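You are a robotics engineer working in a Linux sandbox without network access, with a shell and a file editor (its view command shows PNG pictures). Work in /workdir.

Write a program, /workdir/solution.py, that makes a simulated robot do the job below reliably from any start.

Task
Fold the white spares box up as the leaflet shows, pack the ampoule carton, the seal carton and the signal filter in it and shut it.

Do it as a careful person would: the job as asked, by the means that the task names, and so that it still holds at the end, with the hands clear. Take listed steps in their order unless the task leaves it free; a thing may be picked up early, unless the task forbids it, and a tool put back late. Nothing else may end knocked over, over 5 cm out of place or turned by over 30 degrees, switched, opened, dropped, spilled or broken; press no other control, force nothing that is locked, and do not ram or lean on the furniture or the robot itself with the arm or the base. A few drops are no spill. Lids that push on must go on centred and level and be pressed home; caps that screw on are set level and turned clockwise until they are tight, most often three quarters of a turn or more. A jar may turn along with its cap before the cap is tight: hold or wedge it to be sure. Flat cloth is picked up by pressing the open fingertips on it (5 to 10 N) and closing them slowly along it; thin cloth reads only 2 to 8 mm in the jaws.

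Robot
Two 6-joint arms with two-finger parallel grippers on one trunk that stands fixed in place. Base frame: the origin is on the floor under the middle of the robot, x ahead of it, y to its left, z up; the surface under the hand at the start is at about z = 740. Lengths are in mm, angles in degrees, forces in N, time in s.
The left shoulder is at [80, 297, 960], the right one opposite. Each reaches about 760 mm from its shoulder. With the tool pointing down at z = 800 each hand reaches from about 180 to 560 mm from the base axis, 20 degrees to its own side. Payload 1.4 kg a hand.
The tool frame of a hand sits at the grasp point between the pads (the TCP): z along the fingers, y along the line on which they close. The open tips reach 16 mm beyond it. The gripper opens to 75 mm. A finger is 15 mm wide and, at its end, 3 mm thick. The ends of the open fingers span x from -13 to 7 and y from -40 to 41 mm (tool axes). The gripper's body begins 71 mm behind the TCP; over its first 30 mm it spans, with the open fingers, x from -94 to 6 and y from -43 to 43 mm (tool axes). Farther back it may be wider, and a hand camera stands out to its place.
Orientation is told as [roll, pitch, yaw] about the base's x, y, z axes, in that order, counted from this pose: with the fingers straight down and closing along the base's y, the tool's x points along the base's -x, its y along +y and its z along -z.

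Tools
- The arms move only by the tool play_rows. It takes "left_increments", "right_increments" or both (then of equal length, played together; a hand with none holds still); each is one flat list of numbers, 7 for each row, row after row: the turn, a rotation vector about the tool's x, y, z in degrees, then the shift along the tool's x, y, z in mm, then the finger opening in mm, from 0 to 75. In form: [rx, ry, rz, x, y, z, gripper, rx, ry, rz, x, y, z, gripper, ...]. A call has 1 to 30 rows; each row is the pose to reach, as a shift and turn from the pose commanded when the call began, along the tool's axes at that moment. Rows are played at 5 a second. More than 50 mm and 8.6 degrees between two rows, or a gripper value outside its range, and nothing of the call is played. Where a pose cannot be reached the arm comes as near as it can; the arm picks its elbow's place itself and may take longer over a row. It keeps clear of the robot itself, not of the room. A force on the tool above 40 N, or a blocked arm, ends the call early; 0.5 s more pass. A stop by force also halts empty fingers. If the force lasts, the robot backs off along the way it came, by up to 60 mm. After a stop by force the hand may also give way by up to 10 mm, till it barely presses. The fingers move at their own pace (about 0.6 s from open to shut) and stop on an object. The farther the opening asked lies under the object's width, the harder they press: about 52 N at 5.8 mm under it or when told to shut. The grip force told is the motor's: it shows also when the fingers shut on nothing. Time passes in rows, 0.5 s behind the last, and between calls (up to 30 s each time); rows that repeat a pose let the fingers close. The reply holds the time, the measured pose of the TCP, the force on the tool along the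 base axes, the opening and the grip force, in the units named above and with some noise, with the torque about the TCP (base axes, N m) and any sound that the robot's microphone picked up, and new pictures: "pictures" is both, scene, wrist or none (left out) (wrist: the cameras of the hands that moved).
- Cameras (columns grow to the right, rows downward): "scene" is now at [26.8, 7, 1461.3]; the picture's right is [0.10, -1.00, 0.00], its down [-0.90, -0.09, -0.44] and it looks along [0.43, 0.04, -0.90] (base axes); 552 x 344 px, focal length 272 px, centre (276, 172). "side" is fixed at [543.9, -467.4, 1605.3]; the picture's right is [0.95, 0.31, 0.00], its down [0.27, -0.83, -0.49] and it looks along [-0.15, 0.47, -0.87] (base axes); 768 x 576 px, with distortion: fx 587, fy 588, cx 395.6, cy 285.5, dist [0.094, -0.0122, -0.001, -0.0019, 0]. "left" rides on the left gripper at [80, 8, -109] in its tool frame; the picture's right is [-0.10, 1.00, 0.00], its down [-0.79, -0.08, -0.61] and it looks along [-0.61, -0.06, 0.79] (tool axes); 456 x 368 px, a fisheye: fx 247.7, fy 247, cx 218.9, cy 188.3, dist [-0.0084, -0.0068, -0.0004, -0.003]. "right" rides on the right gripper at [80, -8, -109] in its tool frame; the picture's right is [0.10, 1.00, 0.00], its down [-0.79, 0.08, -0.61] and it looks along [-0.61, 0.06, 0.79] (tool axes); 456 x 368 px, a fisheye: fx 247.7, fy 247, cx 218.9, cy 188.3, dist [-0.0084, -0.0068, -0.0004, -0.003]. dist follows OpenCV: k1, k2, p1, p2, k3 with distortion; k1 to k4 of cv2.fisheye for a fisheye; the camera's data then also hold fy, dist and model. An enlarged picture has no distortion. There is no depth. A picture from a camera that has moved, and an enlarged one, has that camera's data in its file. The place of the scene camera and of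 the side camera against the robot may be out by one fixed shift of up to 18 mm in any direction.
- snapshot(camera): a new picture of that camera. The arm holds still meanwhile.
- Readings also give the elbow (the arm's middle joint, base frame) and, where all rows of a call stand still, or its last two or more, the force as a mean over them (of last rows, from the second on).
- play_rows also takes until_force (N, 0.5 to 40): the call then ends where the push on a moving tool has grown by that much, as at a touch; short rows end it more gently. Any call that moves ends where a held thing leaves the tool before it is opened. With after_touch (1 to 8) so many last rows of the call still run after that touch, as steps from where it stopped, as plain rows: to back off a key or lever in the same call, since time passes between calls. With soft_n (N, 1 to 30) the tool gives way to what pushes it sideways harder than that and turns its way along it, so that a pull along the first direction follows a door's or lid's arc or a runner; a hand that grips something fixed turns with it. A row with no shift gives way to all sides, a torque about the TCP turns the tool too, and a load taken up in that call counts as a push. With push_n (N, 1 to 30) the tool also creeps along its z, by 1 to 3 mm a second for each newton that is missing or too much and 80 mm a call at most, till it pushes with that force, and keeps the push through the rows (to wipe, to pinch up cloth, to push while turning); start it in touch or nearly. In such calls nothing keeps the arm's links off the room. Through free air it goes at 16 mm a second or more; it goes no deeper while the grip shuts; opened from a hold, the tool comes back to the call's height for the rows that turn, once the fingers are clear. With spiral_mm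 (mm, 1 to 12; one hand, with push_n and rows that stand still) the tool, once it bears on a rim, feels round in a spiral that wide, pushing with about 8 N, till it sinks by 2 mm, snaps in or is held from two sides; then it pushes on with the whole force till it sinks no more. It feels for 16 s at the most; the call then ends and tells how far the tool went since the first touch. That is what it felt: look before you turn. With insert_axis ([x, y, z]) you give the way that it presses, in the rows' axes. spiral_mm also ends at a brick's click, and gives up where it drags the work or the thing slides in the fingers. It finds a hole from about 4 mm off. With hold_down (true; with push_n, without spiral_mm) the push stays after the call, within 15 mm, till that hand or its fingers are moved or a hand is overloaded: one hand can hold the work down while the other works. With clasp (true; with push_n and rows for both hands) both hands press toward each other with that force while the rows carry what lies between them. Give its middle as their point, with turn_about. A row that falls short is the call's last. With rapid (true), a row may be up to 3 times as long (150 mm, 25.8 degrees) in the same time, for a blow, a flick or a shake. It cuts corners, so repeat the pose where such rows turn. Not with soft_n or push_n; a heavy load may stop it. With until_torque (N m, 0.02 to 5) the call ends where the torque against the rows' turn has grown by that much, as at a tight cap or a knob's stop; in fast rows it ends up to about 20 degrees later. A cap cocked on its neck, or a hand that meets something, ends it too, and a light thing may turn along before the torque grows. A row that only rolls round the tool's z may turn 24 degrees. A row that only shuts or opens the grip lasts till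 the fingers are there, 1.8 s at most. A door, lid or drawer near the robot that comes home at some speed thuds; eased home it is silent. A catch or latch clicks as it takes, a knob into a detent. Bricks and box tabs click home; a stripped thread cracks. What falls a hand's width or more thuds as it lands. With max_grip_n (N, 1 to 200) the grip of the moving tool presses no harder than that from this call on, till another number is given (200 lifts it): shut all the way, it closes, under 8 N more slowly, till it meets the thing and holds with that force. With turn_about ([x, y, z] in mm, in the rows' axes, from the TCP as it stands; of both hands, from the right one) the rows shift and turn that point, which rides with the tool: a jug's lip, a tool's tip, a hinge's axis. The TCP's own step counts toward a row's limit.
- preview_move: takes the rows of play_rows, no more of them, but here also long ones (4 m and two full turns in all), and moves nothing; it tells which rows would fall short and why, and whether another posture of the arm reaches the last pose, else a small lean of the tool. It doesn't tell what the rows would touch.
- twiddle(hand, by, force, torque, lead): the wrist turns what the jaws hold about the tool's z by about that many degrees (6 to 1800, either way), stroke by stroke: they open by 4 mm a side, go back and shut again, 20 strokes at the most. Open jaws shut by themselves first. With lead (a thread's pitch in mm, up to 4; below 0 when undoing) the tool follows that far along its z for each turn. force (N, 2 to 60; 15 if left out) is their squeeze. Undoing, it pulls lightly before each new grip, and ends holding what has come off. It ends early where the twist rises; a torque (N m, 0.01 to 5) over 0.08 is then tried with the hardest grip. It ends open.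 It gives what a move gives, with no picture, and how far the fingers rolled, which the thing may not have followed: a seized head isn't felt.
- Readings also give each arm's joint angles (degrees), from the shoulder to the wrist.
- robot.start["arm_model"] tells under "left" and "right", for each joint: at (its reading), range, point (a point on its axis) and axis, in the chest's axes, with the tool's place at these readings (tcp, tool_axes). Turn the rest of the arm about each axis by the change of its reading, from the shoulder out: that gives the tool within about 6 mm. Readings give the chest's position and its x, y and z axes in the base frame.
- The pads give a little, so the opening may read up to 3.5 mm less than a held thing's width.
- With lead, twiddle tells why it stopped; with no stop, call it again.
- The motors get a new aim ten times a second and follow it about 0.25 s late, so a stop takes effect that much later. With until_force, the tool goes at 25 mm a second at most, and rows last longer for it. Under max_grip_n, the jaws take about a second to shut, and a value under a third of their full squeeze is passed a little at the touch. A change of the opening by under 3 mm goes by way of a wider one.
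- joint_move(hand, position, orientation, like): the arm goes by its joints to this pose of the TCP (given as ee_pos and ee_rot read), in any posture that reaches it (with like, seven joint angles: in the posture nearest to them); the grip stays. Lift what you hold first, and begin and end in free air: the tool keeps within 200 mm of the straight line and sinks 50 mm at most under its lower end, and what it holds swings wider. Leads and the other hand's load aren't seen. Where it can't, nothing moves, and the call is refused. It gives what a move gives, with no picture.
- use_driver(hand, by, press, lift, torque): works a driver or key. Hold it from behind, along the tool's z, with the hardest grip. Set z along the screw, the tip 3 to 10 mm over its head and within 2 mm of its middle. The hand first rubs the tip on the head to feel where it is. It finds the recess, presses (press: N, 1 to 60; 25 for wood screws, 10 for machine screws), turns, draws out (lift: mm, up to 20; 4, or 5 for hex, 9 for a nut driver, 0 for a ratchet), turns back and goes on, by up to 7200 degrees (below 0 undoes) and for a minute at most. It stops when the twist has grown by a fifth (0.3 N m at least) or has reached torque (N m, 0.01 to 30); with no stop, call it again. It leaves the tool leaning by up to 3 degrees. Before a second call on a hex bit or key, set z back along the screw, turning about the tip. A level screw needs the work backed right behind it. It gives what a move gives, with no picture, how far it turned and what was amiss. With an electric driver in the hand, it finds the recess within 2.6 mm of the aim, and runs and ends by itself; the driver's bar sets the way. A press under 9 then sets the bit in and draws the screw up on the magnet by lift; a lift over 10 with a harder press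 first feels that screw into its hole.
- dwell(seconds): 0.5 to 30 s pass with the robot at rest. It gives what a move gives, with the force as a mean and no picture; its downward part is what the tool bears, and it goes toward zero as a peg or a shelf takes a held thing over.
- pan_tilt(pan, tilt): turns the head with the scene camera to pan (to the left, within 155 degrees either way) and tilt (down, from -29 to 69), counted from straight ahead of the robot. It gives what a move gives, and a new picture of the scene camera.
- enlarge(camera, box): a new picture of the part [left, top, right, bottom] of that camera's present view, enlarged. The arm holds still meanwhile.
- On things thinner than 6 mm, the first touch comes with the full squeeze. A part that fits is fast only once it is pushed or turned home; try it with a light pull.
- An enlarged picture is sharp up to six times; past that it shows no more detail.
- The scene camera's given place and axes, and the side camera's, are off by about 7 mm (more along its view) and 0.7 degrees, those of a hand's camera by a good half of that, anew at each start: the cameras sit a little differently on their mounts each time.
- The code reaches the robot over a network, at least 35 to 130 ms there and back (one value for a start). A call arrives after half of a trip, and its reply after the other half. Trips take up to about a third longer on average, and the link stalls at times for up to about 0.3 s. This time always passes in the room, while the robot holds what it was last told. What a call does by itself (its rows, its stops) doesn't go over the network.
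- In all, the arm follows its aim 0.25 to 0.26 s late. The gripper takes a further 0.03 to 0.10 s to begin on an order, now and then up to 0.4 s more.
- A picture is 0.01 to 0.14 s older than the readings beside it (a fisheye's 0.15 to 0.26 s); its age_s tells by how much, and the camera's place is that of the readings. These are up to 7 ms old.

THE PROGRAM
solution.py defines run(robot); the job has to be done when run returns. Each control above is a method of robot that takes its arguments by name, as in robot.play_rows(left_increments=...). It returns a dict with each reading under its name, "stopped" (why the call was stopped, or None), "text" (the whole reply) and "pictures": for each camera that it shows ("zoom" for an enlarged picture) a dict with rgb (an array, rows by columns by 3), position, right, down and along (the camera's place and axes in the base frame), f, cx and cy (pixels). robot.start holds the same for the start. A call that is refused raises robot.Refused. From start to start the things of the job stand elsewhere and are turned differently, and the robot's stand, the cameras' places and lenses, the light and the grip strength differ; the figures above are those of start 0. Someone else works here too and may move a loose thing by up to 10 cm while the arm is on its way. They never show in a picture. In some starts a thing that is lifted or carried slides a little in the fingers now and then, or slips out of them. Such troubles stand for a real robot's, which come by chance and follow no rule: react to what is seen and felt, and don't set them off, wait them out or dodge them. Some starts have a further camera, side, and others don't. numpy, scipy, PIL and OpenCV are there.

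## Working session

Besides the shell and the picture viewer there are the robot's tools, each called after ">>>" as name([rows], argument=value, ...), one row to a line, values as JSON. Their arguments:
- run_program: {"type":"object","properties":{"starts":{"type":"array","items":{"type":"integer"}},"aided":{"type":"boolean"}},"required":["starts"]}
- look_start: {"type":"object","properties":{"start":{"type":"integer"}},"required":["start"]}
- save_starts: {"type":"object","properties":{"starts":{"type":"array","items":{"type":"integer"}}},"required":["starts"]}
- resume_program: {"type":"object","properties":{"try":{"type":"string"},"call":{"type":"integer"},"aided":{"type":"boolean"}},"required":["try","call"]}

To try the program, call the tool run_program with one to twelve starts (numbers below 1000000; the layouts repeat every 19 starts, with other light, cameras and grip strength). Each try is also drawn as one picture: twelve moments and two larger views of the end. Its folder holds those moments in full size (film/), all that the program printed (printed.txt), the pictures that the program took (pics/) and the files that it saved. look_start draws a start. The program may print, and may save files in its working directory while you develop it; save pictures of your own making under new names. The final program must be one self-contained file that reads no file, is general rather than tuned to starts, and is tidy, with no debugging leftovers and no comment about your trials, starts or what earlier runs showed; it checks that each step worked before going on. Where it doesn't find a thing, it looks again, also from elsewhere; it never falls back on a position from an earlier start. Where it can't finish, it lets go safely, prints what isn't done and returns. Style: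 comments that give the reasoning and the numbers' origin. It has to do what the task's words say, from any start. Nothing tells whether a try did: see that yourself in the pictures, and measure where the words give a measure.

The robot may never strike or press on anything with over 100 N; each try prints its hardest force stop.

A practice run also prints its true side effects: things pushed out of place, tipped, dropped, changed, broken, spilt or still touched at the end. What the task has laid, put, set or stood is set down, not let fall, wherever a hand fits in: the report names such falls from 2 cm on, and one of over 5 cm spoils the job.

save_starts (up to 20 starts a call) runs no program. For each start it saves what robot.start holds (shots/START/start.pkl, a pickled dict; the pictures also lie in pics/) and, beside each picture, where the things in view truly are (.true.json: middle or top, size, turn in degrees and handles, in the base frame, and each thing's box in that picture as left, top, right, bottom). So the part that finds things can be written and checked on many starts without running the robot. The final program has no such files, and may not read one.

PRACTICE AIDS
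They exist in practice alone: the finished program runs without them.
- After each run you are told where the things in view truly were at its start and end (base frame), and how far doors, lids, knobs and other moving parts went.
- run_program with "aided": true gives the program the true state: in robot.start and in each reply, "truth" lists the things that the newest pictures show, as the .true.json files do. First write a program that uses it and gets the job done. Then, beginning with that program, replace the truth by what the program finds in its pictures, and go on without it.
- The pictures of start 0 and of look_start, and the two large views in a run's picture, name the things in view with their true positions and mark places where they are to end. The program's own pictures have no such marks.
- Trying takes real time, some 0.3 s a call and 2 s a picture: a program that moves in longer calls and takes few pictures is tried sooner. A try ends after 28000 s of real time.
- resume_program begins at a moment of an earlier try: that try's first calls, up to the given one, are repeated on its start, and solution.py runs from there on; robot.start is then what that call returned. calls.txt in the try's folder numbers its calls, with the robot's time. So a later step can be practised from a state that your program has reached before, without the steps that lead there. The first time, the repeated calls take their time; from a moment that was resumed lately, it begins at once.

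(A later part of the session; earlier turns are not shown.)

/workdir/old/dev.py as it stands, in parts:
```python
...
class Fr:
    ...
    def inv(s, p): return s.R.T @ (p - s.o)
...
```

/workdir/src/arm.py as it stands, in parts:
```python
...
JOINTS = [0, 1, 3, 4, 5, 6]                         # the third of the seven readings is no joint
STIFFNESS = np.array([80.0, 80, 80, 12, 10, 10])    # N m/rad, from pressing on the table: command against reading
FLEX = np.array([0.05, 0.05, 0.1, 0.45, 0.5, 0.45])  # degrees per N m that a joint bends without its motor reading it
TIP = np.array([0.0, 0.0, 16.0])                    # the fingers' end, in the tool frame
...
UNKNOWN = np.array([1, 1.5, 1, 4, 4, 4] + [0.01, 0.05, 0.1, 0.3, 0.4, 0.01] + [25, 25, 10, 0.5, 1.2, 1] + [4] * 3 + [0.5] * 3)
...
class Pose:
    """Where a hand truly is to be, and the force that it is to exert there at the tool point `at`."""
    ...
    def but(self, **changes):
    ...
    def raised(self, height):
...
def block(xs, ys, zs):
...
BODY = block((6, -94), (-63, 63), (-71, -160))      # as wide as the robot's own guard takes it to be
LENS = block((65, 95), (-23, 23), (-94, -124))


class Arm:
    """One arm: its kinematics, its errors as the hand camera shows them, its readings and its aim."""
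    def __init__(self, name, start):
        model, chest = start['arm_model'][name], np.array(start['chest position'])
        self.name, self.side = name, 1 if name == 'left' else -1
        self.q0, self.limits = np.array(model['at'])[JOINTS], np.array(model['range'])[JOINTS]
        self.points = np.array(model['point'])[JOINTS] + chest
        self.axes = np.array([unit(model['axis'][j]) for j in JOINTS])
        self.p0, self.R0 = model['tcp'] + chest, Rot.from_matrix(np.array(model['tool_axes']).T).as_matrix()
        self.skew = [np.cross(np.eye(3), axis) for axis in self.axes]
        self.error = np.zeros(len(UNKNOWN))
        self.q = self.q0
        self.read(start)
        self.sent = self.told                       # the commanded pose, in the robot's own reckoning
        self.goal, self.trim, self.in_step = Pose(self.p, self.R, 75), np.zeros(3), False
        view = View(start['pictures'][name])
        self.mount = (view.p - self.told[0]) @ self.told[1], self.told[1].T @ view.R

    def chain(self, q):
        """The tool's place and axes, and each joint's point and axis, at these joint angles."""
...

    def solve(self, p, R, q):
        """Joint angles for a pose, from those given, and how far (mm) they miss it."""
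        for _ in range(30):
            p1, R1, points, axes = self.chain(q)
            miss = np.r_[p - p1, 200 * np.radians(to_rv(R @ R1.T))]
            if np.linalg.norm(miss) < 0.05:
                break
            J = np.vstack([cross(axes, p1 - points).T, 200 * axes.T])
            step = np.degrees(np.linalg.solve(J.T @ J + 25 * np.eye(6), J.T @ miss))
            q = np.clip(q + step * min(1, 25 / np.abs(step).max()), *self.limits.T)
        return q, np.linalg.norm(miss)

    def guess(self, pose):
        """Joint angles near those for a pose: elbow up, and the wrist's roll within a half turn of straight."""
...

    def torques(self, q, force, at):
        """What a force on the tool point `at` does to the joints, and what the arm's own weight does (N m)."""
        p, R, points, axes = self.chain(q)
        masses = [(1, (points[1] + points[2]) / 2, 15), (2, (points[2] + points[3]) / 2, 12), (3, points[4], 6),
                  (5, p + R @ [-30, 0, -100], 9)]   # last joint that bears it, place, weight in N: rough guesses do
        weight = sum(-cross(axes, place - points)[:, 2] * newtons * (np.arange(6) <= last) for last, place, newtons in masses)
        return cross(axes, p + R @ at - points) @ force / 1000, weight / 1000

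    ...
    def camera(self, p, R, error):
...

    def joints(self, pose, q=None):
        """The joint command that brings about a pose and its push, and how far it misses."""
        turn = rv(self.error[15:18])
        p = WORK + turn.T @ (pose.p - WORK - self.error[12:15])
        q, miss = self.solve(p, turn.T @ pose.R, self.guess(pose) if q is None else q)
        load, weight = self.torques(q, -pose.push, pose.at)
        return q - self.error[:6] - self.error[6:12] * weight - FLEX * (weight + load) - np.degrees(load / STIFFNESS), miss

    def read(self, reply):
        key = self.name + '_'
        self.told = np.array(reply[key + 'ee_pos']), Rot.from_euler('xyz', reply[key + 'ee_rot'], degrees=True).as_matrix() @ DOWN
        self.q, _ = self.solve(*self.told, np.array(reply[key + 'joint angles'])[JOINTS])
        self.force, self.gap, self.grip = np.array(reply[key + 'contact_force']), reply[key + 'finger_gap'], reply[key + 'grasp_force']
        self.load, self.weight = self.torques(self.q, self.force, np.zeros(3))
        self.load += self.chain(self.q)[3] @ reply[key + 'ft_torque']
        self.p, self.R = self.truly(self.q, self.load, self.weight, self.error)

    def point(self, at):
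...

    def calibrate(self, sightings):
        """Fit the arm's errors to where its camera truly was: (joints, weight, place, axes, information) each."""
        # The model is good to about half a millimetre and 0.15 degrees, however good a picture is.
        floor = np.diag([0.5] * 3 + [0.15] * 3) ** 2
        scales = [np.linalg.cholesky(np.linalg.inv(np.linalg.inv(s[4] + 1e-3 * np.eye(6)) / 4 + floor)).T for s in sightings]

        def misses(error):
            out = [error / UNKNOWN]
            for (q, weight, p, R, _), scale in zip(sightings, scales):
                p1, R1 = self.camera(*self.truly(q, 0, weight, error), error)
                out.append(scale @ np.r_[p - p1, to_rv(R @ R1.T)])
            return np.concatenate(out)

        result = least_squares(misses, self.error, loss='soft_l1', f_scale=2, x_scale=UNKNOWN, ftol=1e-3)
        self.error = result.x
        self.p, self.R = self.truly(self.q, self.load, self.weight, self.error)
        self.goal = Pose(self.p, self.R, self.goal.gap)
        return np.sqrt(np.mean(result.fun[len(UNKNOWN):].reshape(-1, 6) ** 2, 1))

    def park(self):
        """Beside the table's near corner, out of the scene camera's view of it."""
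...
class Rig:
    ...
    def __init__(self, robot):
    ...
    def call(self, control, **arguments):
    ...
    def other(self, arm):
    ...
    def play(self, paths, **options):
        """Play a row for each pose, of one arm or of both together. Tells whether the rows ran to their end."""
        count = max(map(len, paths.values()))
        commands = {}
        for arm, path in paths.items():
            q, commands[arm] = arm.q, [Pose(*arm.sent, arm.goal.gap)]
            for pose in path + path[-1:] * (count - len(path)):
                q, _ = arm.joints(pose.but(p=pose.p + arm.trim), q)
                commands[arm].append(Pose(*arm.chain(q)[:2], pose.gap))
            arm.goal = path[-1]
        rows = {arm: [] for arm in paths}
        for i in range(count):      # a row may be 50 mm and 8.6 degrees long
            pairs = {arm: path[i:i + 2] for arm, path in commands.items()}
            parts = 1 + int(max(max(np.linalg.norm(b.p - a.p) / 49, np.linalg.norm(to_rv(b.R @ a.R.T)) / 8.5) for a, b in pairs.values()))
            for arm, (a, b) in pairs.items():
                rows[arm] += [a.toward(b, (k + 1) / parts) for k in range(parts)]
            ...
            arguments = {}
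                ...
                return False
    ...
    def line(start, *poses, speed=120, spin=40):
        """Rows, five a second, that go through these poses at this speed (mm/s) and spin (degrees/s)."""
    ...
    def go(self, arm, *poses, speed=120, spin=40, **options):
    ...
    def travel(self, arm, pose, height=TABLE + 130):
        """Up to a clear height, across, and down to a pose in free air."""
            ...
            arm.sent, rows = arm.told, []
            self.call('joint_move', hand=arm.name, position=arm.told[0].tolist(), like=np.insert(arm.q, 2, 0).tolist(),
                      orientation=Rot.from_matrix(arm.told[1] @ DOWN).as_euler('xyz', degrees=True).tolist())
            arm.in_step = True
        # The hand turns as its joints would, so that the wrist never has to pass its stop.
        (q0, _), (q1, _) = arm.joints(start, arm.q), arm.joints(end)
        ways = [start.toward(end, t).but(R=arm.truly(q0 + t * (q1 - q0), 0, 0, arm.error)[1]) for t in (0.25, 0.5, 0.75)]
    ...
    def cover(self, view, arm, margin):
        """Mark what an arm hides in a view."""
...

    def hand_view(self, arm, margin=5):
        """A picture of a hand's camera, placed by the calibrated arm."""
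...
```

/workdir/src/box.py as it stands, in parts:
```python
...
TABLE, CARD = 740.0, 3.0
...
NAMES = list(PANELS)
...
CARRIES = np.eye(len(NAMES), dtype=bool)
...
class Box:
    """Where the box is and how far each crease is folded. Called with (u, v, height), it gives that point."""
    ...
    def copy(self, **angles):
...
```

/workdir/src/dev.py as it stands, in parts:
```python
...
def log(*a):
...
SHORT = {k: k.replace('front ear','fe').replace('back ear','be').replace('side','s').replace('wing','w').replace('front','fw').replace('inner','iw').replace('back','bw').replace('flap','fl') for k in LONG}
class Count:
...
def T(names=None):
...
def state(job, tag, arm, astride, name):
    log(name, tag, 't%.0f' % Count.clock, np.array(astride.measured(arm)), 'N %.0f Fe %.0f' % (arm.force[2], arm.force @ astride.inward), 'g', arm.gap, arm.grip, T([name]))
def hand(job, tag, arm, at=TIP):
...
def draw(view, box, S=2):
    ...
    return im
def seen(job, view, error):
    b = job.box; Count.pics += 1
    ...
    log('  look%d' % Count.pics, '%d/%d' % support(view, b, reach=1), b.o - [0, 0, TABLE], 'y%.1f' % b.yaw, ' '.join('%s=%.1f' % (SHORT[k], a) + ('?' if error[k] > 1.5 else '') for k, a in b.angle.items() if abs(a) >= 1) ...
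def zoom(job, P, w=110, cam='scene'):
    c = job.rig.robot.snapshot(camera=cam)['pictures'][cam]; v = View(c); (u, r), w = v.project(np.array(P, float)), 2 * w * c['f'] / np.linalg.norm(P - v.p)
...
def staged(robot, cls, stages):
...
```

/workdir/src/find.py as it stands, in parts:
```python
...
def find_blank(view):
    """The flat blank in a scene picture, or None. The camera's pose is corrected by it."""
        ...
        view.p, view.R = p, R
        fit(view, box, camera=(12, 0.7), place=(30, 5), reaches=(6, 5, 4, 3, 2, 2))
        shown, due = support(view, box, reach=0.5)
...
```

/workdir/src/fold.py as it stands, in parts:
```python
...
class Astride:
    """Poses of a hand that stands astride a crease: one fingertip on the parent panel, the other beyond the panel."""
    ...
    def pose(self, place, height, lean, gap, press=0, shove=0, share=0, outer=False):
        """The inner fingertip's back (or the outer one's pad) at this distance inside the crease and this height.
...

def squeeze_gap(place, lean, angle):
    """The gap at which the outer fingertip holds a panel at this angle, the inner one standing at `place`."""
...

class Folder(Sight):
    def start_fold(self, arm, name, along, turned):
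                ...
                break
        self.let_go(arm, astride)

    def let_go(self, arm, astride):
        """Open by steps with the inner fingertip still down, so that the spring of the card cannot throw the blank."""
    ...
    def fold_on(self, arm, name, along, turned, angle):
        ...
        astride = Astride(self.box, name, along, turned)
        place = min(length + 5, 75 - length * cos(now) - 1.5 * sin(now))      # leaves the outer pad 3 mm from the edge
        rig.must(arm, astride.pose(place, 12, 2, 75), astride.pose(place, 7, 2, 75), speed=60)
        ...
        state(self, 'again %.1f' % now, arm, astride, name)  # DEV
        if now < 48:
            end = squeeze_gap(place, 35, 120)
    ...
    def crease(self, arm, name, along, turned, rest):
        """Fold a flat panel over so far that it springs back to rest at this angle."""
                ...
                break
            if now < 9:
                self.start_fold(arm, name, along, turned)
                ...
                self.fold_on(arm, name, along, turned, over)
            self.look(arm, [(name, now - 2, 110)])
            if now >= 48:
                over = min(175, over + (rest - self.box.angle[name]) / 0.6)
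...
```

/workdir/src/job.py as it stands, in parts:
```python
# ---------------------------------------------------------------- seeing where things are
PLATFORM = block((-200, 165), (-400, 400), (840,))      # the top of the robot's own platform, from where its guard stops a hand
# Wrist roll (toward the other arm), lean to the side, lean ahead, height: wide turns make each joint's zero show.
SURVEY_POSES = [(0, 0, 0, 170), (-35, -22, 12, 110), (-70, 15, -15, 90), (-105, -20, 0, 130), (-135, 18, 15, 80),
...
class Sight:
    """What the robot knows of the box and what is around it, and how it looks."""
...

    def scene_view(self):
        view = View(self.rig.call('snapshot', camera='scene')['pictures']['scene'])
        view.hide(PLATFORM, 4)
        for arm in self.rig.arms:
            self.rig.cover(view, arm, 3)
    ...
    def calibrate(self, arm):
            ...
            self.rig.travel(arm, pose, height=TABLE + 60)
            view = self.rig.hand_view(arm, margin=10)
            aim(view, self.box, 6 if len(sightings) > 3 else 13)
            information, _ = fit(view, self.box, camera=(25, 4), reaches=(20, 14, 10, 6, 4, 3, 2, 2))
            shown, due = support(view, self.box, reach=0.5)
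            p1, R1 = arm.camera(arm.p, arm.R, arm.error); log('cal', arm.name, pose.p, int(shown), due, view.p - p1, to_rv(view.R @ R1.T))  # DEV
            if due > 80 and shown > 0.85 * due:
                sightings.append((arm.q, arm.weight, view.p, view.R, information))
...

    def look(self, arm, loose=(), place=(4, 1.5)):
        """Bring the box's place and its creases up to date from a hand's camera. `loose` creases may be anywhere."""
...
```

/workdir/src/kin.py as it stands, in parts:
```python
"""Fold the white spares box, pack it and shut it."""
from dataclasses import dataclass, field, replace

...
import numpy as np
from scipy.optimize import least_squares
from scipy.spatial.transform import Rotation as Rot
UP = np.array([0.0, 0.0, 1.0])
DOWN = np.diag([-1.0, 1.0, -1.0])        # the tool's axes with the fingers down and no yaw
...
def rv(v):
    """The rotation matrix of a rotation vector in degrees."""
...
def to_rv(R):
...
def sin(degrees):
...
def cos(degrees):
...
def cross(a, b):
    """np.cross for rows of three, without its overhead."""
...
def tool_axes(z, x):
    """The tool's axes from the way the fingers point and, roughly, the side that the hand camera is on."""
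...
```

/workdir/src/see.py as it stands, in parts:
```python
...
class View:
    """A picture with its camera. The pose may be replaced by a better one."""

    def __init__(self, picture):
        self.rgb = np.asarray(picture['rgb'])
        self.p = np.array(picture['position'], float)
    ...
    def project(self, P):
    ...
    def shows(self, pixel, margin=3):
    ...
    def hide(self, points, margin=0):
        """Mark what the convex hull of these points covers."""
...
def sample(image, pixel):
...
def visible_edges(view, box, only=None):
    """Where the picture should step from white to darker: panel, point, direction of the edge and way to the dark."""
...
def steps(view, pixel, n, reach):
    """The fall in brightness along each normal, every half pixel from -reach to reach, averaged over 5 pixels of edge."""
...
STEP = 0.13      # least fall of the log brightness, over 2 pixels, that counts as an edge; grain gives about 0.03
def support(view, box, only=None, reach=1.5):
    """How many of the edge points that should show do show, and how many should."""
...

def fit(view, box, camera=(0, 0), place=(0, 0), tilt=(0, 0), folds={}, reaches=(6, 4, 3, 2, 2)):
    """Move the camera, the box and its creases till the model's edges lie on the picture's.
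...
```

View /workdir/pics/a.png

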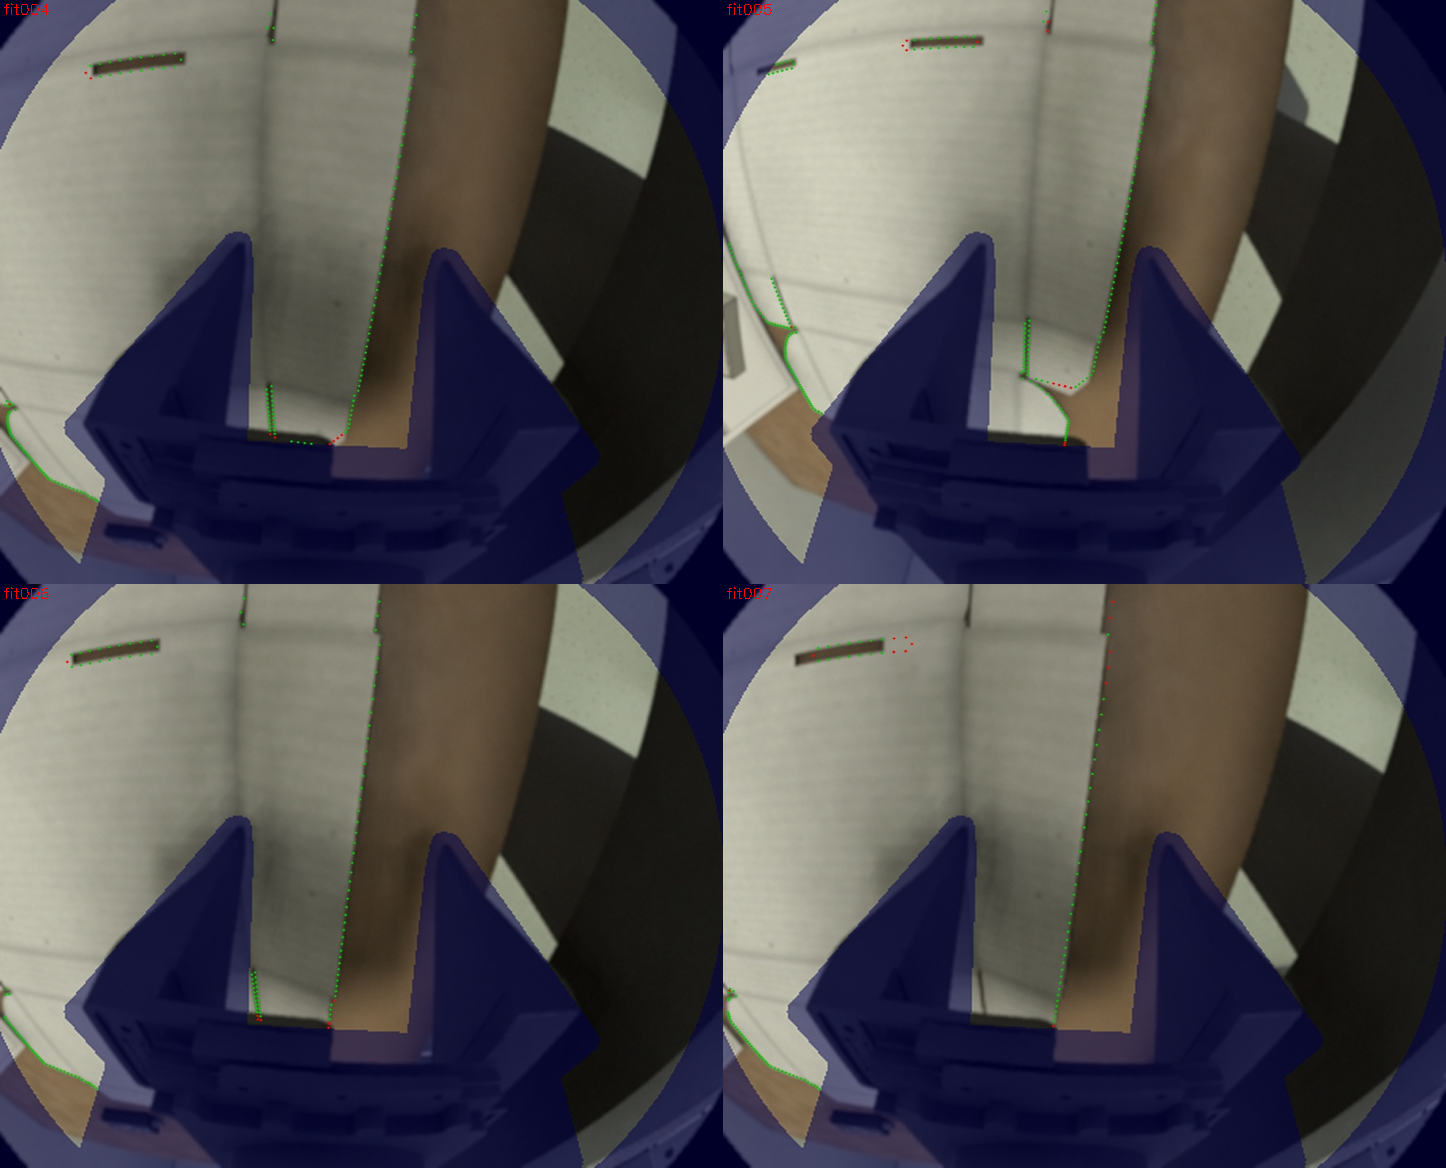

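```bash
cd /workdir
python3 - <<'E'
import re
s=open('src/arm.py').read()
a=s.index("    def solve(self"); b=s.index("    def torques(self")
s=s[:a]+'''    def solve(self, p, R):
        """Joint angles for a pose, and by how much (mm) the wrist is within the reach of upper arm and forearm."""
        upper, fore, last = self.links
        wrist = p + R @ self.wrist - self.points[0]
        bearing = np.arctan2(wrist[1], wrist[0])
        out, across = np.array([np.cos(bearing), np.sin(bearing), 0]), np.array([-np.sin(bearing), np.cos(bearing), 0])
        pitch = np.arctan2(-R[:, 2] @ out, -R[2, 2])
        span = wrist @ out + 1j * wrist[2] - self.shoulder - last * np.exp(-1j * pitch)
        inner = np.arccos(np.clip((abs(span) ** 2 - abs(upper) ** 2 - abs(fore) ** 2) / (2 * abs(upper * fore)), -1, 1))
        elbow = inner + np.angle(fore / upper)
        shoulder = np.angle((upper + fore * np.exp(-1j * elbow)) / span)
        hinge = np.sin(pitch) * UP - np.cos(pitch) * out
        q = [bearing, shoulder, elbow, pitch - shoulder - elbow, np.arcsin(R[:, 2] @ across), np.arctan2(-hinge @ R[:, 1], hinge @ R[:, 0])]
        return np.degrees(q) + self.zero, abs(upper) + abs(fore) - abs(span)

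'''+s[b:]
s=s.replace('''        self.error = np.zeros(len(UNKNOWN))
        self.q = self.q0
''','''        # The arm lies in an upright plane; there its links are complex numbers (outward + i upward), the hand pointing down.
        centre = self.points[5] + self.axes[5] * ((self.points[4] - self.points[5]) @ self.axes[5])
        plane = np.cross(self.axes[1], UP) + 1j * UP
        self.wrist, self.shoulder = (centre - self.p0) @ self.R0, (self.points[1] - self.points[0]) @ plane
        self.links = np.diff(np.r_[self.points[1:4], [centre]] @ plane) * [1, 1, -1j / np.exp(1j * np.angle(self.R0[:, 2] @ plane))]
        self.zero = np.zeros(6)
        self.zero = self.q0 - self.solve(self.p0, self.R0)[0]
        self.error = np.zeros(len(UNKNOWN))
''')
s=s.replace('''    def joints(self, pose, q=None):
        """The joint command that brings about a pose and its push, and how far it misses."""''','''    def joints(self, pose):
        """The joint command that brings about a pose and its push, and the reach that is left."""''')
s=s.replace("q, miss = self.solve(p, turn.T @ pose.R, self.guess(pose) if q is None else q)","q, spare = self.solve(p, turn.T @ pose.R)")
s=s.replace("np.degrees(load / STIFFNESS), miss","np.degrees(load / STIFFNESS), spare")
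s=s.replace("self.q, _ = self.solve(*self.told, np.array(reply[key + 'joint angles'])[JOINTS])","self.q = self.solve(*self.told)[0]")
s=s.replace("""            q, commands[arm] = arm.q, [Pose(*arm.sent, arm.goal.gap)]""","""            commands[arm] = [Pose(*arm.sent, arm.goal.gap)]""")
s=s.replace("""                q, _ = arm.joints(pose.but(p=pose.p + arm.trim), q)
""","""                q = np.clip(arm.joints(pose.but(p=pose.p + arm.trim))[0], *arm.limits.T)
""")
s=s.replace("arm.joints(start, arm.q)","arm.joints(start)")
s=s.replace("FLEX = np.array([0.05, 0.05, 0.1,","FLEX = np.array([0.03, 0.03, 0.05,")
open('src/arm.py','w').write(s)
E
cat > t.py <<'E'
from lib import *
for n in (16,3,7):
  st=pickle.load(open(f'shots/{n}/start.pkl','rb'))
  for nm in ('left','right'):
    a=Arm(nm,st); rng=np.random.default_rng(0); e=[]
    for i in range(200):
        q=np.array([rng.uniform(-70,70),rng.uniform(0,80),rng.uniform(40,160),rng.uniform(-30,80),rng.uniform(40,140),rng.uniform(-110,110)])
        p,R=a.chain(q)[:2]; q1,sp=a.solve(p,R); p1,R1=a.chain(q1)[:2]
        if abs(q1-q).max()<20: e.append([*abs(q1-q),np.linalg.norm(p1-p)])
    print(len(e),np.median(e,0),np.max(e,0),a.zero,abs(a.links),a.wrist, a.q-np.array(st[nm+'_joint angles'])[JOINTS])
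t=time.time(); [a.joints(Pose(p,R,0)) for i in range(100)]; print(time.time()-t)
E
python3 t.py
```

```text
4 [14.92  0.    0.    0.    0.01  6.82 35.04] [18.26  0.    0.    0.01  0.01 11.33 70.03] [-44.71  25.58  79.5   74.92  90.   -44.51] [263.96 252.31  74.04] [ -43.91    0.06 -166.26] [ 0.07  0.05 -0.06  0.07  0.03  0.06]
43 [ 0.    0.    0.    0.   10.57  0.   31.52] [ 0.02  0.    0.    0.   18.34  0.01 54.35] [-0.    7.52 86.8  85.68 89.64 -0.01] [263.97 252.21  74.04] [ -44.      0.05 -166.28] [-0.07 -0.06  0.13 -0.09  0.05  0.03]
3 [15.08  0.    0.    0.    0.    9.6  47.6 ] [ 19.8    0.     0.     0.     0.    14.5  191.57] [52.73  8.68 84.76 86.56 90.   52.84] [264.02 252.29  74.09] [ -44.02   -0.02 -166.28] [-0.07 -0.09  0.04 -0.05 -0.05 -0.06]
43 [ 0.    0.    0.    0.   10.88  0.   32.1 ] [ 0.01  0.    0.    0.   19.29  0.01 57.41] [-0.   22.35 84.1  73.55 90.68 -0.  ] [264.02 252.19  74.05] [ -43.99    0.03 -166.3 ] [-0.    0.07 -0.05 -0.01  0.04 -0.  ]
4 [10.16  0.01  0.    0.    0.01 12.28 70.78] [ 17.42   0.01   0.01   0.01   0.01  16.06 126.26] [25.34 18.12 89.94 71.94 90.   25.44] [263.99 252.24  74.02] [ -44.05    0.06 -166.28] [-0.01 -0.01  0.08 -0.04 -0.04 -0.01]
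43 [ 0.    0.    0.    0.   10.49  0.   31.31] [ 0.    0.    0.    0.   18.33  0.   54.59] [  0.     6.12 104.62  69.27  89.72   0.  ] [264.01 252.21  74.08] [ -43.99   -0.   -166.29] [ 0.09  0.02 -0.    0.03 -0.09  0.09]
0.018317699432373047
```

```bash
cd /workdir; python3 - <<'E'
s=open('src/arm.py').read()
s=s.replace("""        self.zero = np.zeros(6)
        self.zero = self.q0 - self.solve(self.p0, self.R0)[0]
""","""        self.sense = np.sign([self.axes[0] @ UP, 1, 1, 1, self.axes[4] @ plane.real, self.axes[5] @ self.R0[:, 2]])
        self.zero = np.zeros(6)
        self.zero = self.q0 - self.solve(self.p0, self.R0)[0]
""").replace("return np.degrees(q) + self.zero","return self.sense * np.degrees(q) + self.zero")
open('src/arm.py','w').write(s)
E
python3 t.py
```

```text
200 [0.   0.   0.   0.   0.   0.   0.03] [0.03 0.01 0.01 0.02 0.04 0.02 0.07] [ 0.01 25.58 79.5  74.92 90.    0.01] [263.96 252.31  74.04] [ -43.91    0.06 -166.26] [ 0.03  0.05 -0.06  0.07  0.03  0.04]
200 [0.   0.   0.   0.   0.   0.   0.03] [0.02 0.01 0.02 0.01 0.02 0.01 0.05] [-0.    7.52 86.8  85.68 90.   -0.01] [263.97 252.21  74.04] [ -44.      0.05 -166.28] [-0.07 -0.06  0.13 -0.09 -0.01  0.03]
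200 [0. 0. 0. 0. 0. 0. 0.] [0.   0.   0.   0.   0.   0.   0.01] [-0.01  8.68 84.76 86.56 90.    0.  ] [264.02 252.29  74.09] [ -44.02   -0.02 -166.28] [-0.01 -0.09  0.04 -0.05 -0.05  0.1 ]
200 [0.   0.   0.   0.   0.   0.   0.01] [0.01 0.01 0.01 0.01 0.02 0.01 0.03] [-0.   22.35 84.1  73.55 90.   -0.  ] [264.02 252.19  74.05] [ -43.99    0.03 -166.3 ] [-0.    0.07 -0.05 -0.01  0.04 -0.  ]
200 [0.   0.01 0.   0.   0.   0.   0.05] [0.03 0.02 0.04 0.02 0.04 0.02 0.09] [ 0.   18.12 89.94 71.94 90.    0.  ] [263.99 252.24  74.02] [ -44.05    0.06 -166.28] [-0.05 -0.01  0.08 -0.04 -0.04  0.05]
200 [0.   0.   0.   0.   0.   0.   0.02] [0.01 0.01 0.02 0.02 0.01 0.02 0.03] [  0.     6.12 104.62  69.27  90.     0.  ] [264.01 252.21  74.08] [ -43.99   -0.   -166.29] [ 0.09  0.02 -0.    0.03  0.01  0.09]
0.019739627838134766
```

```bash
cd /workdir; python3 - <<'E'
s=open('src/see.py').read()
a=s.index("def fit(view")
s=s[:a]+'''def edge_rows(view, box, reach):
    """For each edge point found: how far (pixels) the picture's edge lies from it, and how that changes with the
    camera's pose, the box's pose and the creases."""
    panel, P, pixel, n, frames = visible_edges(view, box)
    if len(P) == 0:
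        return np.zeros(0), np.zeros((0, 6)), np.zeros((0, 6 + len(NAMES)))
    s, fall = steps(view, pixel, n, reach)
    peak = (fall[:, 1:-1] >= fall[:, :-2]) & (fall[:, 1:-1] > fall[:, 2:]) & (fall[:, 1:-1] > STEP)
    k = np.argmax(peak * np.minimum(fall[:, 1:-1], 0.5) * np.exp(-0.5 * (s[1:-1] / reach) ** 2), 1) + 1
    a, b, c = (fall[np.arange(len(k)), k + j] for j in (-1, 0, 1))
    offset = np.where(peak.any(1), s[k] + 0.25 * (a - c) / np.minimum(a - 2 * b + c, -1e-6), 0)
    found = peak.any(1) & view.shows(pixel + offset[:, None] * n)
    slope = np.column_stack([np.sum((view.project(P + 0.1 * e) - pixel) * n, 1) / 0.1 for e in np.eye(3)])
    folding = np.einsum('nji,ji->nj', np.cross(P[:, None] - frames[2], slope[:, None]), frames[3]) * CARRIES[panel]
    return (offset[found], -np.c_[slope, np.radians(np.cross(P - view.p, slope))][found],
            np.c_[slope, np.radians(np.cross(P - box.o, slope)), np.radians(folding)][found])


def fit(views, box, place=(0, 0), tilt=(0, 0), folds={}, reaches=(6, 4, 3, 2, 2)):
    """Move the cameras, the box and its creases till the model's edges lie on the pictures'.

    The arguments tell how far each may be out (mm, degrees); 0 holds it. Views and box are changed in place.
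    Returns the information matrix of the first camera's pose, and the standard error of each crease.
    """
    sigma = np.r_[np.repeat([view.doubt for view in views], 3), place[0], place[0], tilt[0], tilt[1], tilt[1], place[1],
                  [folds.get(name, 0) for name in NAMES]]
    free = sigma > 0
    prior = np.diag(sigma[free] ** -2.0)
    moved = np.zeros(len(sigma))
    for reach in reaches:
        offset, of_camera, of_box = zip(*(edge_rows(view, box, reach) for view in views))
        offset, J = np.concatenate(offset), np.c_[block_diag(*of_camera), np.concatenate(of_box)]
        step = np.zeros(len(sigma))
        for scale in (reach, reach / 2, max(reach / 4, 0.5), max(reach / 6, 0.5)):
            # Neighbouring points share their errors, so each counts as one good to only a pixel and a half.
            weight = 1 / (1 + ((offset - J @ step) / scale) ** 2) ** 2 / 1.5 ** 2
            H = J.T @ (J * weight[:, None])
            step[free] = np.linalg.solve(H[np.ix_(free, free)] + prior, (J.T @ (weight * offset))[free] - prior @ moved[free])
        moved += step
        *cameras, whole, turns = np.split(step, 6 * np.arange(1, len(views) + 2))
        for view, change in zip(views, cameras):
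            view.p, view.R = view.p + change[:3], rv(change[3:]) @ view.R
        box.o, box.R = box.o + whole[:3], rv(whole[3:]) @ box.R
        for name, turn in zip(NAMES, turns):
            box.angle[name] += turn
    error = np.zeros(len(sigma))
    error[free] = np.sqrt(np.diag(np.linalg.inv(H[np.ix_(free, free)] + prior)))
    return H[:6, :6], dict(zip(NAMES, error[-len(NAMES):]))


def agreement(view, pixel, n, blur):
    """For each set of edge points, how many of them lie near an edge of the picture that runs their way."""
    smooth = cv2.GaussianBlur(view.level, (0, 0), blur)
    fall = -np.dstack([cv2.Sobel(smooth, cv2.CV_32F, 1, 0), cv2.Sobel(smooth, cv2.CV_32F, 0, 1)]) / 8
    fall *= (view.hidden == 0)[..., None] / np.maximum(np.linalg.norm(fall, axis=2, keepdims=True), 0.08 / blur)
    fall[[0, -1]] = fall[:, [0, -1]] = 0
    return (np.sum(sample(fall, pixel) * n, -1).clip(0) ** 2).sum(1)


def grid(*spans):
    """All combinations of steps from -limit to limit, for each (limit, step)."""
    return np.stack(np.meshgrid(*[step * np.arange(-round(limit / step), round(limit / step) + 1) for limit, step in spans]), -1).reshape(-1, len(spans))


def aim(view, box, spread):
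    """Turn the camera, by up to spread degrees, to where the most edges agree: the start for fit."""
    _, P, _, n, _ = visible_edges(view, box)
    turns = view.R @ Rot.from_rotvec(grid((spread, 0.8), (spread, 0.8), (spread, 2)), degrees=True).as_matrix()
    view.R = turns[agreement(view, view.project(view.p + (P[::2] - view.p) @ turns @ view.R.T), n[::2], 2).argmax()]


def shift(views, box, loose, distance, turn):
    """The box, moved and turned on the table to where the most edges of its known panels agree."""
    step = max(2, distance / 20)
    moves = grid((distance, step), (distance, step), (turn, max(1, turn / 8)))
    turns = Rot.from_rotvec(moves[:, 2:] * UP, degrees=True).as_matrix()
    score = -1e-3 * np.linalg.norm(moves, axis=1)
    for view in views:
        panel, P, _, n, _ = visible_edges(view, box)
        known = np.flatnonzero(~CARRIES[panel][:, [NAMES.index(name) for name in loose]].any(1))[::2]
        if len(known):
            moved = box.o + (P[known] - box.o) @ turns.transpose(0, 2, 1) + moves[:, None] * [1, 1, 0]
            score += agreement(view, view.project(moved), n[known], max(1, 0.4 * step * view.f[0] / np.linalg.norm(view.p - box.o)))
    dx, dy, yaw = moves[score.argmax()]
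    return Box(box.o[0] + dx, box.o[1] + dy, box.yaw + yaw, box.angle)
'''
s=s.replace("""    def __init__(self, picture):
""","""    def __init__(self, picture, doubt=(0, 0)):
        self.doubt = doubt                                                # how far the pose may be out: mm, degrees
""")
open('src/see.py','w').write(s)
s=open('src/kin.py').read()
s=s.replace("from scipy.optimize","from scipy.linalg import block_diag\nfrom scipy.optimize"); open('src/kin.py','w').write(s)
s=open('src/find.py').read()
s=s.replace("""        fit(view, box, camera=(12, 0.7), place=(30, 5), reaches""","""        fit([view], box, place=(30, 5), reaches""");open('src/find.py','w').write(s)
s=open('src/arm.py').read()
a=s.index("    def hand_view(")
s=s[:a]+'''    def hand_view(self, arm, doubt, margin=5):
        """A picture of a hand's camera, placed by the calibrated arm."""
        view = View(self.call('snapshot', camera=arm.name)['pictures'][arm.name], doubt)
        view.p, view.R = arm.camera(arm.p, arm.R, arm.error)
        return self.covered(view, margin)

    def covered(self, view, margin):
        view.hide(PLATFORM, 4)
        for arm in self.arms:
            self.cover(view, arm, margin)
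        return view

    def rest(self):
        self.call('dwell', seconds=0.5)     # a fisheye's picture is up to a quarter of a second old
'''
s=s.replace("LENS = block((65, 95), (-23, 23), (-94, -124))\n","LENS = block((65, 95), (-23, 23), (-94, -124))\nPLATFORM = block((-200, 165), (-400, 400), (840,))      # the top of the robot's platform, from where its guard stops a hand\n")
s=s.replace("""        view.hide(PLATFORM, 4)
        for arm in self.arms:""","""        if view.fisheye is None:
            view.hide(PLATFORM, 4)
        for arm in self.arms:""")
s=s.replace("""            self.call('joint_move', hand=arm.name, position=arm.told[0].tolist(), like=np.insert(arm.q, 2, 0).tolist(),
                      orientation=Rot.from_matrix(arm.told[1] @ DOWN).as_euler('xyz', degrees=True).tolist())
            arm.in_step = True
""","""            with suppress(self.robot.Refused):
                self.call('joint_move', hand=arm.name, position=arm.told[0].tolist(), like=np.insert(arm.q, 2, 0).tolist(),
                          orientation=Rot.from_matrix(arm.told[1] @ DOWN).as_euler('xyz', degrees=True).tolist())
                arm.in_step = True
""")
open('src/arm.py','w').write(s)
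s=open('src/kin.py').read()
s=s.replace("from dataclasses","from contextlib import suppress\nfrom dataclasses"); open('src/kin.py','w').write(s)

s=open('src/job.py').read()
s=s.replace("PLATFORM = block((-200, 165), (-400, 400), (840,))      # the top of the robot's own platform, from where its guard stops a hand\n","")
a=s.index("    def scene_view"); b=s.index("    def calibrate")
s=s[:a]+'''    def scene_view(self, point=None, width=0):
        """A picture of the scene camera, or one enlarged to this width (mm) around a point."""
        if point is None:
            view = View(self.rig.call('snapshot', camera='scene')['pictures']['scene'], (2, 0.15))
        else:
            middle, half = self.scene.project(point), np.array([0.5, 0.33]) * width * self.scene.f / np.linalg.norm(point - self.scene.p)
            size = self.scene.rgb.shape[1::-1]
            corners = np.r_[middle - half, middle + half].clip(0, size * 2).astype(int).tolist()
            view = View(self.rig.call('enlarge', camera='scene', box=corners)['pictures']['zoom'], (2, 0.15))
        view.p, view.R = view.p + self.scene_error[0], self.scene_error[1] @ view.R
        return self.rig.covered(view, 3)

    def survey(self):
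        for arm in self.rig.arms:
            self.rig.travel(arm, arm.park())
        self.rig.call('pan_tilt', pan=0, tilt=62)
        self.scene_error = np.zeros(3), np.eye(3)
        self.scene = view = self.scene_view()
        p, R, view.doubt = view.p, view.R, (12, 0.7)
        self.box = find_blank(view)
        self.scene_error = view.p - p, view.R @ R.T

    def room(self, arm, pose):
        """By how much (mm) a pose is within the arm's reach and clear of the platform and the leaflet."""
        q, spare = arm.joints(pose)
        slack = np.minimum(q - arm.limits[:, 0], arm.limits[:, 1] - q).min()
        p, R = arm.chain(q)[:2]
        points = p + np.r_[BODY, LENS] @ R.T
        platform = np.maximum(points[:, 0] - PLATFORM[-1, 0], points[:, 2] - PLATFORM[-1, 2]).min()
        return min(spare - 10, 3 * slack, platform)     # a degree of a joint is worth about 3 mm at the hand

    def watch(self, arm):
        """Stand a hand aside, with its camera looking at the box."""
        toward = np.array([0.25, -arm.side, -0.6])
        pose = Pose(np.array([300, self.box(0, 60, 0)[1] + arm.side * 300, TABLE + 170]), tool_axes(toward, UP), 75)
        self.rig.travel(arm, pose)

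'''+s[b:]
s=s.replace("""            view = self.rig.hand_view(arm, margin=10)
""","""            self.rig.rest()
            view = self.rig.hand_view(arm, (25, 4), margin=10)
""").replace("fit(view, self.box, camera=(25, 4), reaches","fit([view], self.box, reaches")
s=s.replace("""            p1, R1 = arm.camera(arm.p, arm.R, arm.error); log('cal', arm.name, pose.p, int(shown), due, view.p - p1, to_rv(view.R @ R1.T))  # DEV
""","")
a=s.index("    def look(")
s=s[:a]+'''    def look(self, arm, loose={}, moved=(14, 4)):
        """Bring the box's place and creases up to date. `loose` tells the range of creases whose angle is not known."""
        rig = self.rig
        rig.rest()
        # What error the working arm has left is put on the box, so that it cancels when this hand reaches for it.
        views = [rig.hand_view(arm, (0.3, 0.1)), rig.hand_view(rig.other(arm), (3, 0.5)), self.scene_view(self.box(0, 50, 30), 620)]
        box = shift(views, self.box, loose, *moved)
        for name, (low, high) in loose.items():
            angles = np.arange(low, high + 1, 2.0)
            scores = [sum(np.dot(support(view, box.copy(**{name: angle}), name, 2.5), [1, -0.5]) for view in views) for angle in angles]
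            box.angle[name] = angles[np.argmax(scores)]
        folds = {name: 2 for name in NAMES[1:] if abs(box.angle[name]) > 3} | dict.fromkeys(loose, 6)
        _, error = fit(views, box, place=(4, 1.5), tilt=(0.8, 0.2), folds=folds, reaches=(7, 5, 3, 2, 2))
        self.box = box
        seen(self, views, error)  # DEV
        return error
'''
open('src/job.py','w').write(s)

s=open('src/dev.py').read()
a=s.index("def seen("); b=s.index("def zoom(")
s=s[:a]+'''def seen(job, views, error):
    b = job.box; Count.pics += 1
    ims = [draw(v, b) for v in views]; ims = [cv2.resize(i, (i.shape[1] * 600 // i.shape[0], 600), interpolation=cv2.INTER_AREA) for i in ims]
    cv2.imwrite('fit%03d.jpg' % Count.pics, np.hstack(ims))
    with open('views.pkl', 'ab') as f: pickle.dump((Count.pics, [{k: x for k, x in v.__dict__.items() if k != 'level'} for v in views], b.__dict__, Count.truth), f)
    log('  look%d' % Count.pics, *['%d/%d' % support(v, b, reach=1) for v in views], b.o - [0, 0, TABLE], 'y%.1f' % b.yaw, ' '.join('%s=%.0f' % (SHORT[k], a) + ('?' if error[k] > 2 else '') for k, a in b.angle.items() if abs(a) >= 1), '  TRUE', T())
'''+s[b:]
s=s.replace("'g', arm.gap, arm.grip, T([name]))","'g', arm.gap, arm.grip, T([name]).split(' y')[0][:-4])")
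open('src/dev.py','w').write(s)

s=open('src/fold.py').read()
a=s.index("def squeeze_gap"); b=s.index("class Folder")
s=s[:a]+'''def squeeze_gap(length, place, lean, angle):
    """The gap at which the outer finger holds a panel at this angle, the inner fingertip's back standing at `place`."""
    inner = place * cos(lean) - 3 * sin(lean) - 3
    if angle - lean < 90:       # the pad bears on the panel's edge
        return inner + length * cos(angle - lean) + 1.5 * sin(lean) + 1.5 * sin(angle - lean)
    return ((place - 3 * cos(lean)) * sin(angle) + 3 * sin(lean) * cos(angle) + 1.5 * cos(angle) + 1.5) / sin(angle - lean)


'''+s[b:]
a=s.index("        if now < 48:"); b=s.index("        self.let_go(arm, astride)\n\n    def crease")
s=s[:a]+'''        if now < SLIDES:
            # The edge would jam on the pad, so it is lifted by leaning, with the fingers just keeping hold of it.
            leans = np.arange(2, 35.5, 0.5)
            folds = leans + np.degrees(np.arcsin(np.minimum(sin(now - 2) + place * (sin(leans) - sin(2)) / length, 0.99)))
            press, shove, spin = np.full(len(leans), 25), np.full(len(leans), 3), 9
        else:
            folds = np.arange(now, angle + 0.5)
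            leans = np.clip((folds - 80) * 0.65, 2, 35)
            press, shove, spin = np.full(len(leans), 26), np.interp(folds, [now, now + 40], [2, 6]), 30
        poses = [arm.goal]
        for fold, lean, down, along_table in zip(folds, leans, press, shove):
            gap = max(0, squeeze_gap(length, place, lean, fold) - 1.5)
            if gap < poses[-1].gap - 3.2:
                poses.append(astride.pose(place, CARD, lean, gap, down, along_table, 0.4 * np.clip((fold - 70) / 70, 0, 1)))
        rows = rig.line(*poses, spin=spin)
        for k in range(0, len(rows), 5):  # DEV
            if not rig.play({arm: rows[k:k + 5]}, max_grip_n=13 if now < SLIDES else 30): break  # DEV
            state(self, ' roll %.1f' % arm.goal.gap, arm, astride, name)  # DEV
'''+s[b:]
s=s.replace("class Folder","SLIDES = 33     # a panel's edge slides up the pad only if it meets it more steeply than the friction angle, 29 degrees\n\n\nclass Folder")
s=s.replace("if now < 9:","if now < 11:").replace("self.look(arm, [(name, now - 2, 110)])","self.look(arm, {name: (max(0, now - 4), 110)})").replace("if now >= 48:","if now >= 60:").replace("G2 = 8\n","")
s=s.replace("75 - length * cos(now) - 1.5 * sin(now))","74 - length * cos(now) - 1.5 * sin(now))")
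open('src/fold.py','w').write(s)
E
cat > exp.py <<'E'
def carry(J,a,u,v,yaw0,x,y,yaw):
    F=J.box; G=Box(x,y,yaw,F.angle); R=rv([0,0,yaw0])@DOWN; rig=J.rig
    rig.travel(a,Pose(F(u,v,85),F.R@R,45)); rig.go(a,Pose(F(u,v,38),F.R@R,45),Pose(F(u,v,38),F.R@R,0))
    rig.go(a,Pose(G(u,v,40),G.R@R,0),Pose(G(u,v,38),G.R@R,0),speed=80); rig.go(a,a.goal.but(gap=45)); rig.go(a,a.goal.raised(70)); J.box=G; J.look(a)
def s_cal(J):
    J.survey(); log(J.box.o,J.box.yaw,T())
    for a in J.rig.arms: J.calibrate(a)
    J.watch(J.rig.arms[0])
def s_near(J): J.crease(J.rig.arms[1],'side-',50*np.sign(Astride(J.box,'side-',1,1).axis[1])*-1,-1,86)
def s_far(J):
    R=J.rig.arms[1]
    carry(J,R,-101.5,0,90,345,-70,0)
    J.crease(R,'side+',50,1,86)
def run(robot): staged(robot,Folder,[s_cal,s_near,s_far])
E
./mk; cat > t.py <<'E'
import os; os.environ['SRC']='job fold'
from lib import *
st=pickle.load(open('shots/16/start.pkl','rb'))
class R_: start=st
J=Sight(R_)
L,R=J.rig.arms
B=J.box=Box(386,-65,-2)
for along,turned in ((50,1),(50,-1),(0,1),(0,-1),(-50,1),(-50,-1)):
    A=Astride(B,'side-',along,turned)
    print(along,turned,A.crease,A.upright[:,0],[round(J.room(R,P)) for P in (A.pose(-54,50,-6,61,outer=True),A.pose(-54,0,-6,61,outer=True),A.pose(10,3,0,58,26,5),A.pose(50,3,36,20,26,5))])
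arm=L; toward = np.array([0.25, -arm.side, -0.6])
pose = Pose(np.array([300, B(0, 60, 0)[1] + arm.side * 300, TABLE + 170]), tool_axes(toward, UP), 75); print(L.joints(pose),J.room(L,pose))
E
python3 t.py
```

```text
50 1 [286.31 -11.49 740.  ] [0.03 1.   0.  ] [-82, -82, -77, -20]
50 -1 [286.31 -11.49 740.  ] [-0.03 -1.    0.  ] [35, 27, 33, -6]
0 1 [284.56 -61.46 740.  ] [0.03 1.   0.  ] [-64, -64, -59, -4]
0 -1 [284.56 -61.46 740.  ] [-0.03 -1.    0.  ] [35, 25, 30, 25]
-50 1 [ 282.82 -111.43  740.  ] [0.03 1.   0.  ] [-39, -39, -34, 12]
-50 -1 [ 282.82 -111.43  740.  ] [-0.03 -1.    0.  ] [34, 24, 29, 53]
(array([-37.92,  23.24, 127.63,  63.92,  37.58,  48.64]), np.float64(234.9998857264972)) 48.122643733679126
```

```bash
cd /workdir; sed -i "s/50\*np.sign(Astride(J.box,'side-',1,1).axis\[1\])\*-1/-35/" exp.py; ./mk
```

```text
(no output)
```

>>> run_program(starts=[16], aided=true)

```text
start 16: the program ran to its end; ended at 425 s after 324 calls; force stops 0; side effects: none; picture: runs/032_start16/film.png
truly, at the start (base frame, mm): white spares box middle [379.0, -60.0, 741.0], turned -2.0 degrees; ampoule carton middle [331.0, -437.0, 750.0], turned -107.0 degrees; white spares box inside top [379.0, -58.0, 743.0], turned -2.0 degrees; seal carton middle [614.0, -366.0, 750.0], turned -179.0 degrees; signal filter middle [469.0, 313.0, 750.0], turned 12.0 degrees; white spares box inner wall middle [374.0, -219.0, 741.0], turned to -0.0 degrees (shut 90.0, open 0.0); white spares box wall top middle [374.0, -193.0, 741.0], turned to -0.0 degrees (shut 90.0, open 0.0); white spares box lid flap middle [389.0, 243.0, 741.0], turned to 0.0 degrees (shut 90.0, open 0.0); white spares box left front ear middle [250.0, -163.0, 741.0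], turned to -0.0 degrees (shut 90.0, open 0.0); white spares box front wall middle [375.0, -165.0, 741.0], turned to -0.0 degrees (shut 90.0, open 0.0); white spares box left side middle [253.0, -55.0, 741.0], turned to 0.0 degrees (shut 90.0, open 0.0); white spares box right front ear middle [501.0, -171.0, 741.0], turned to -0.0 degrees (shut 90.0, open 0.0); white spares box lid middle [386.0, 147.0, 741.0], turned to 0.0 degrees (shut 90.0, open 0.0); white spares box left lid wing middle [271.0, 154.0, 741.0], turned to 0.0 degrees (shut 90.0, open 0.0); white spares box right side middle [505.0, -64.0, 741.0], turned to 0.0 degrees (shut 90.0, open 0.0); white spares box right lid wing middle [502.0, 146.0, 741.0], turned to 0.0 degrees (shut 90.0, open 0.0)
truly, at the end (base frame, mm): white spares box middle [293.0, -51.0, 741.0], turned -8.0 degrees; ampoule carton middle [331.0, -437.0, 750.0], turned -107.0 degrees; white spares box inside top [293.0, -49.0, 743.0], turned -8.0 degrees; seal carton middle [614.0, -366.0, 750.0], turned -179.0 degrees; signal filter middle [469.0, 313.0, 750.0], turned 12.0 degrees; white spares box right side middle [415.0, -69.0, 753.0], turned to 28.0 degrees (shut 90.0, open 0.0); white spares box right front ear middle [399.0, -175.0, 753.0], turned to 0.3 degrees (shut 90.0, open 0.0); white spares box front wall middle [278.0, -156.0, 742.0], turned to 0.7 degrees (shut 90.0, open 0.0); white spares box wall top middle [274.0, -183.0, 742.0], turned to 0.0 degrees (shut 90.0, open 0.0); white spares box right back ear middle [429.0, 36.0, 753.0], turned to 0.3 degrees (shut 90.0, open 0.0); white spares box lid flap middle [336.0, 248.0, 742.0], turned to 0.0 degrees (shut 90.0, open 0.0); white spares box inner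 wall middle [270.0, -210.0, 742.0], turned to 0.0 degrees (shut 90.0, open 0.0); white spares box back wall middle [308.0, 54.0, 742.0], turned to 0.0 degrees (shut 90.0, open 0.0); white spares box lid middle [322.0, 153.0, 742.0], turned to -0.1 degrees (shut 90.0, open 0.0); white spares box left lid wing middle [208.0, 173.0, 742.0], turned to 0.1 degrees (shut 90.0, open 0.0); leaflet middle [634.0, -47.0, 873.0], turned -88.0 degrees
truly, parts that move: white spares box inner wall turns from 90 (shut) to 0 (open) degrees: -0 at the start, -0 to -0 on the way, 0 at the end; white spares box wall top turns from 90 (shut) to 0 (open) degrees: -0 at the start, -0 to 0.1 on the way, 0 at the end; white spares box lid flap turns from 90 (shut) to 0 (open) degrees: 0 at the start, 0 to 0 on the way, 0 at the end; white spares box left front ear turns from 90 (shut) to 0 (open) degrees: -0 at the start, -29.2 to 0.6 on the way, -9.5 at the end; white spares box front wall turns from 90 (shut) to 0 (open) degrees: -0 at the start, -0 to 0.7 on the way, 0.7 at the end; white spares box left side turns from 90 (shut) to 0 (open) degrees: 0 at the start, 0 to 149.2 on the way, 84.3 at the end; white spares box right front ear turns from 90 (shut) to 0 (open) degrees: -0 at the start, -0 to 0.4 on the way, 0.3 at the end; white spares box lid turns from 90 (shut) to 0 (open) degrees: 0 at the start, -0.1 to 0 on the way, -0.1 at the end
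```

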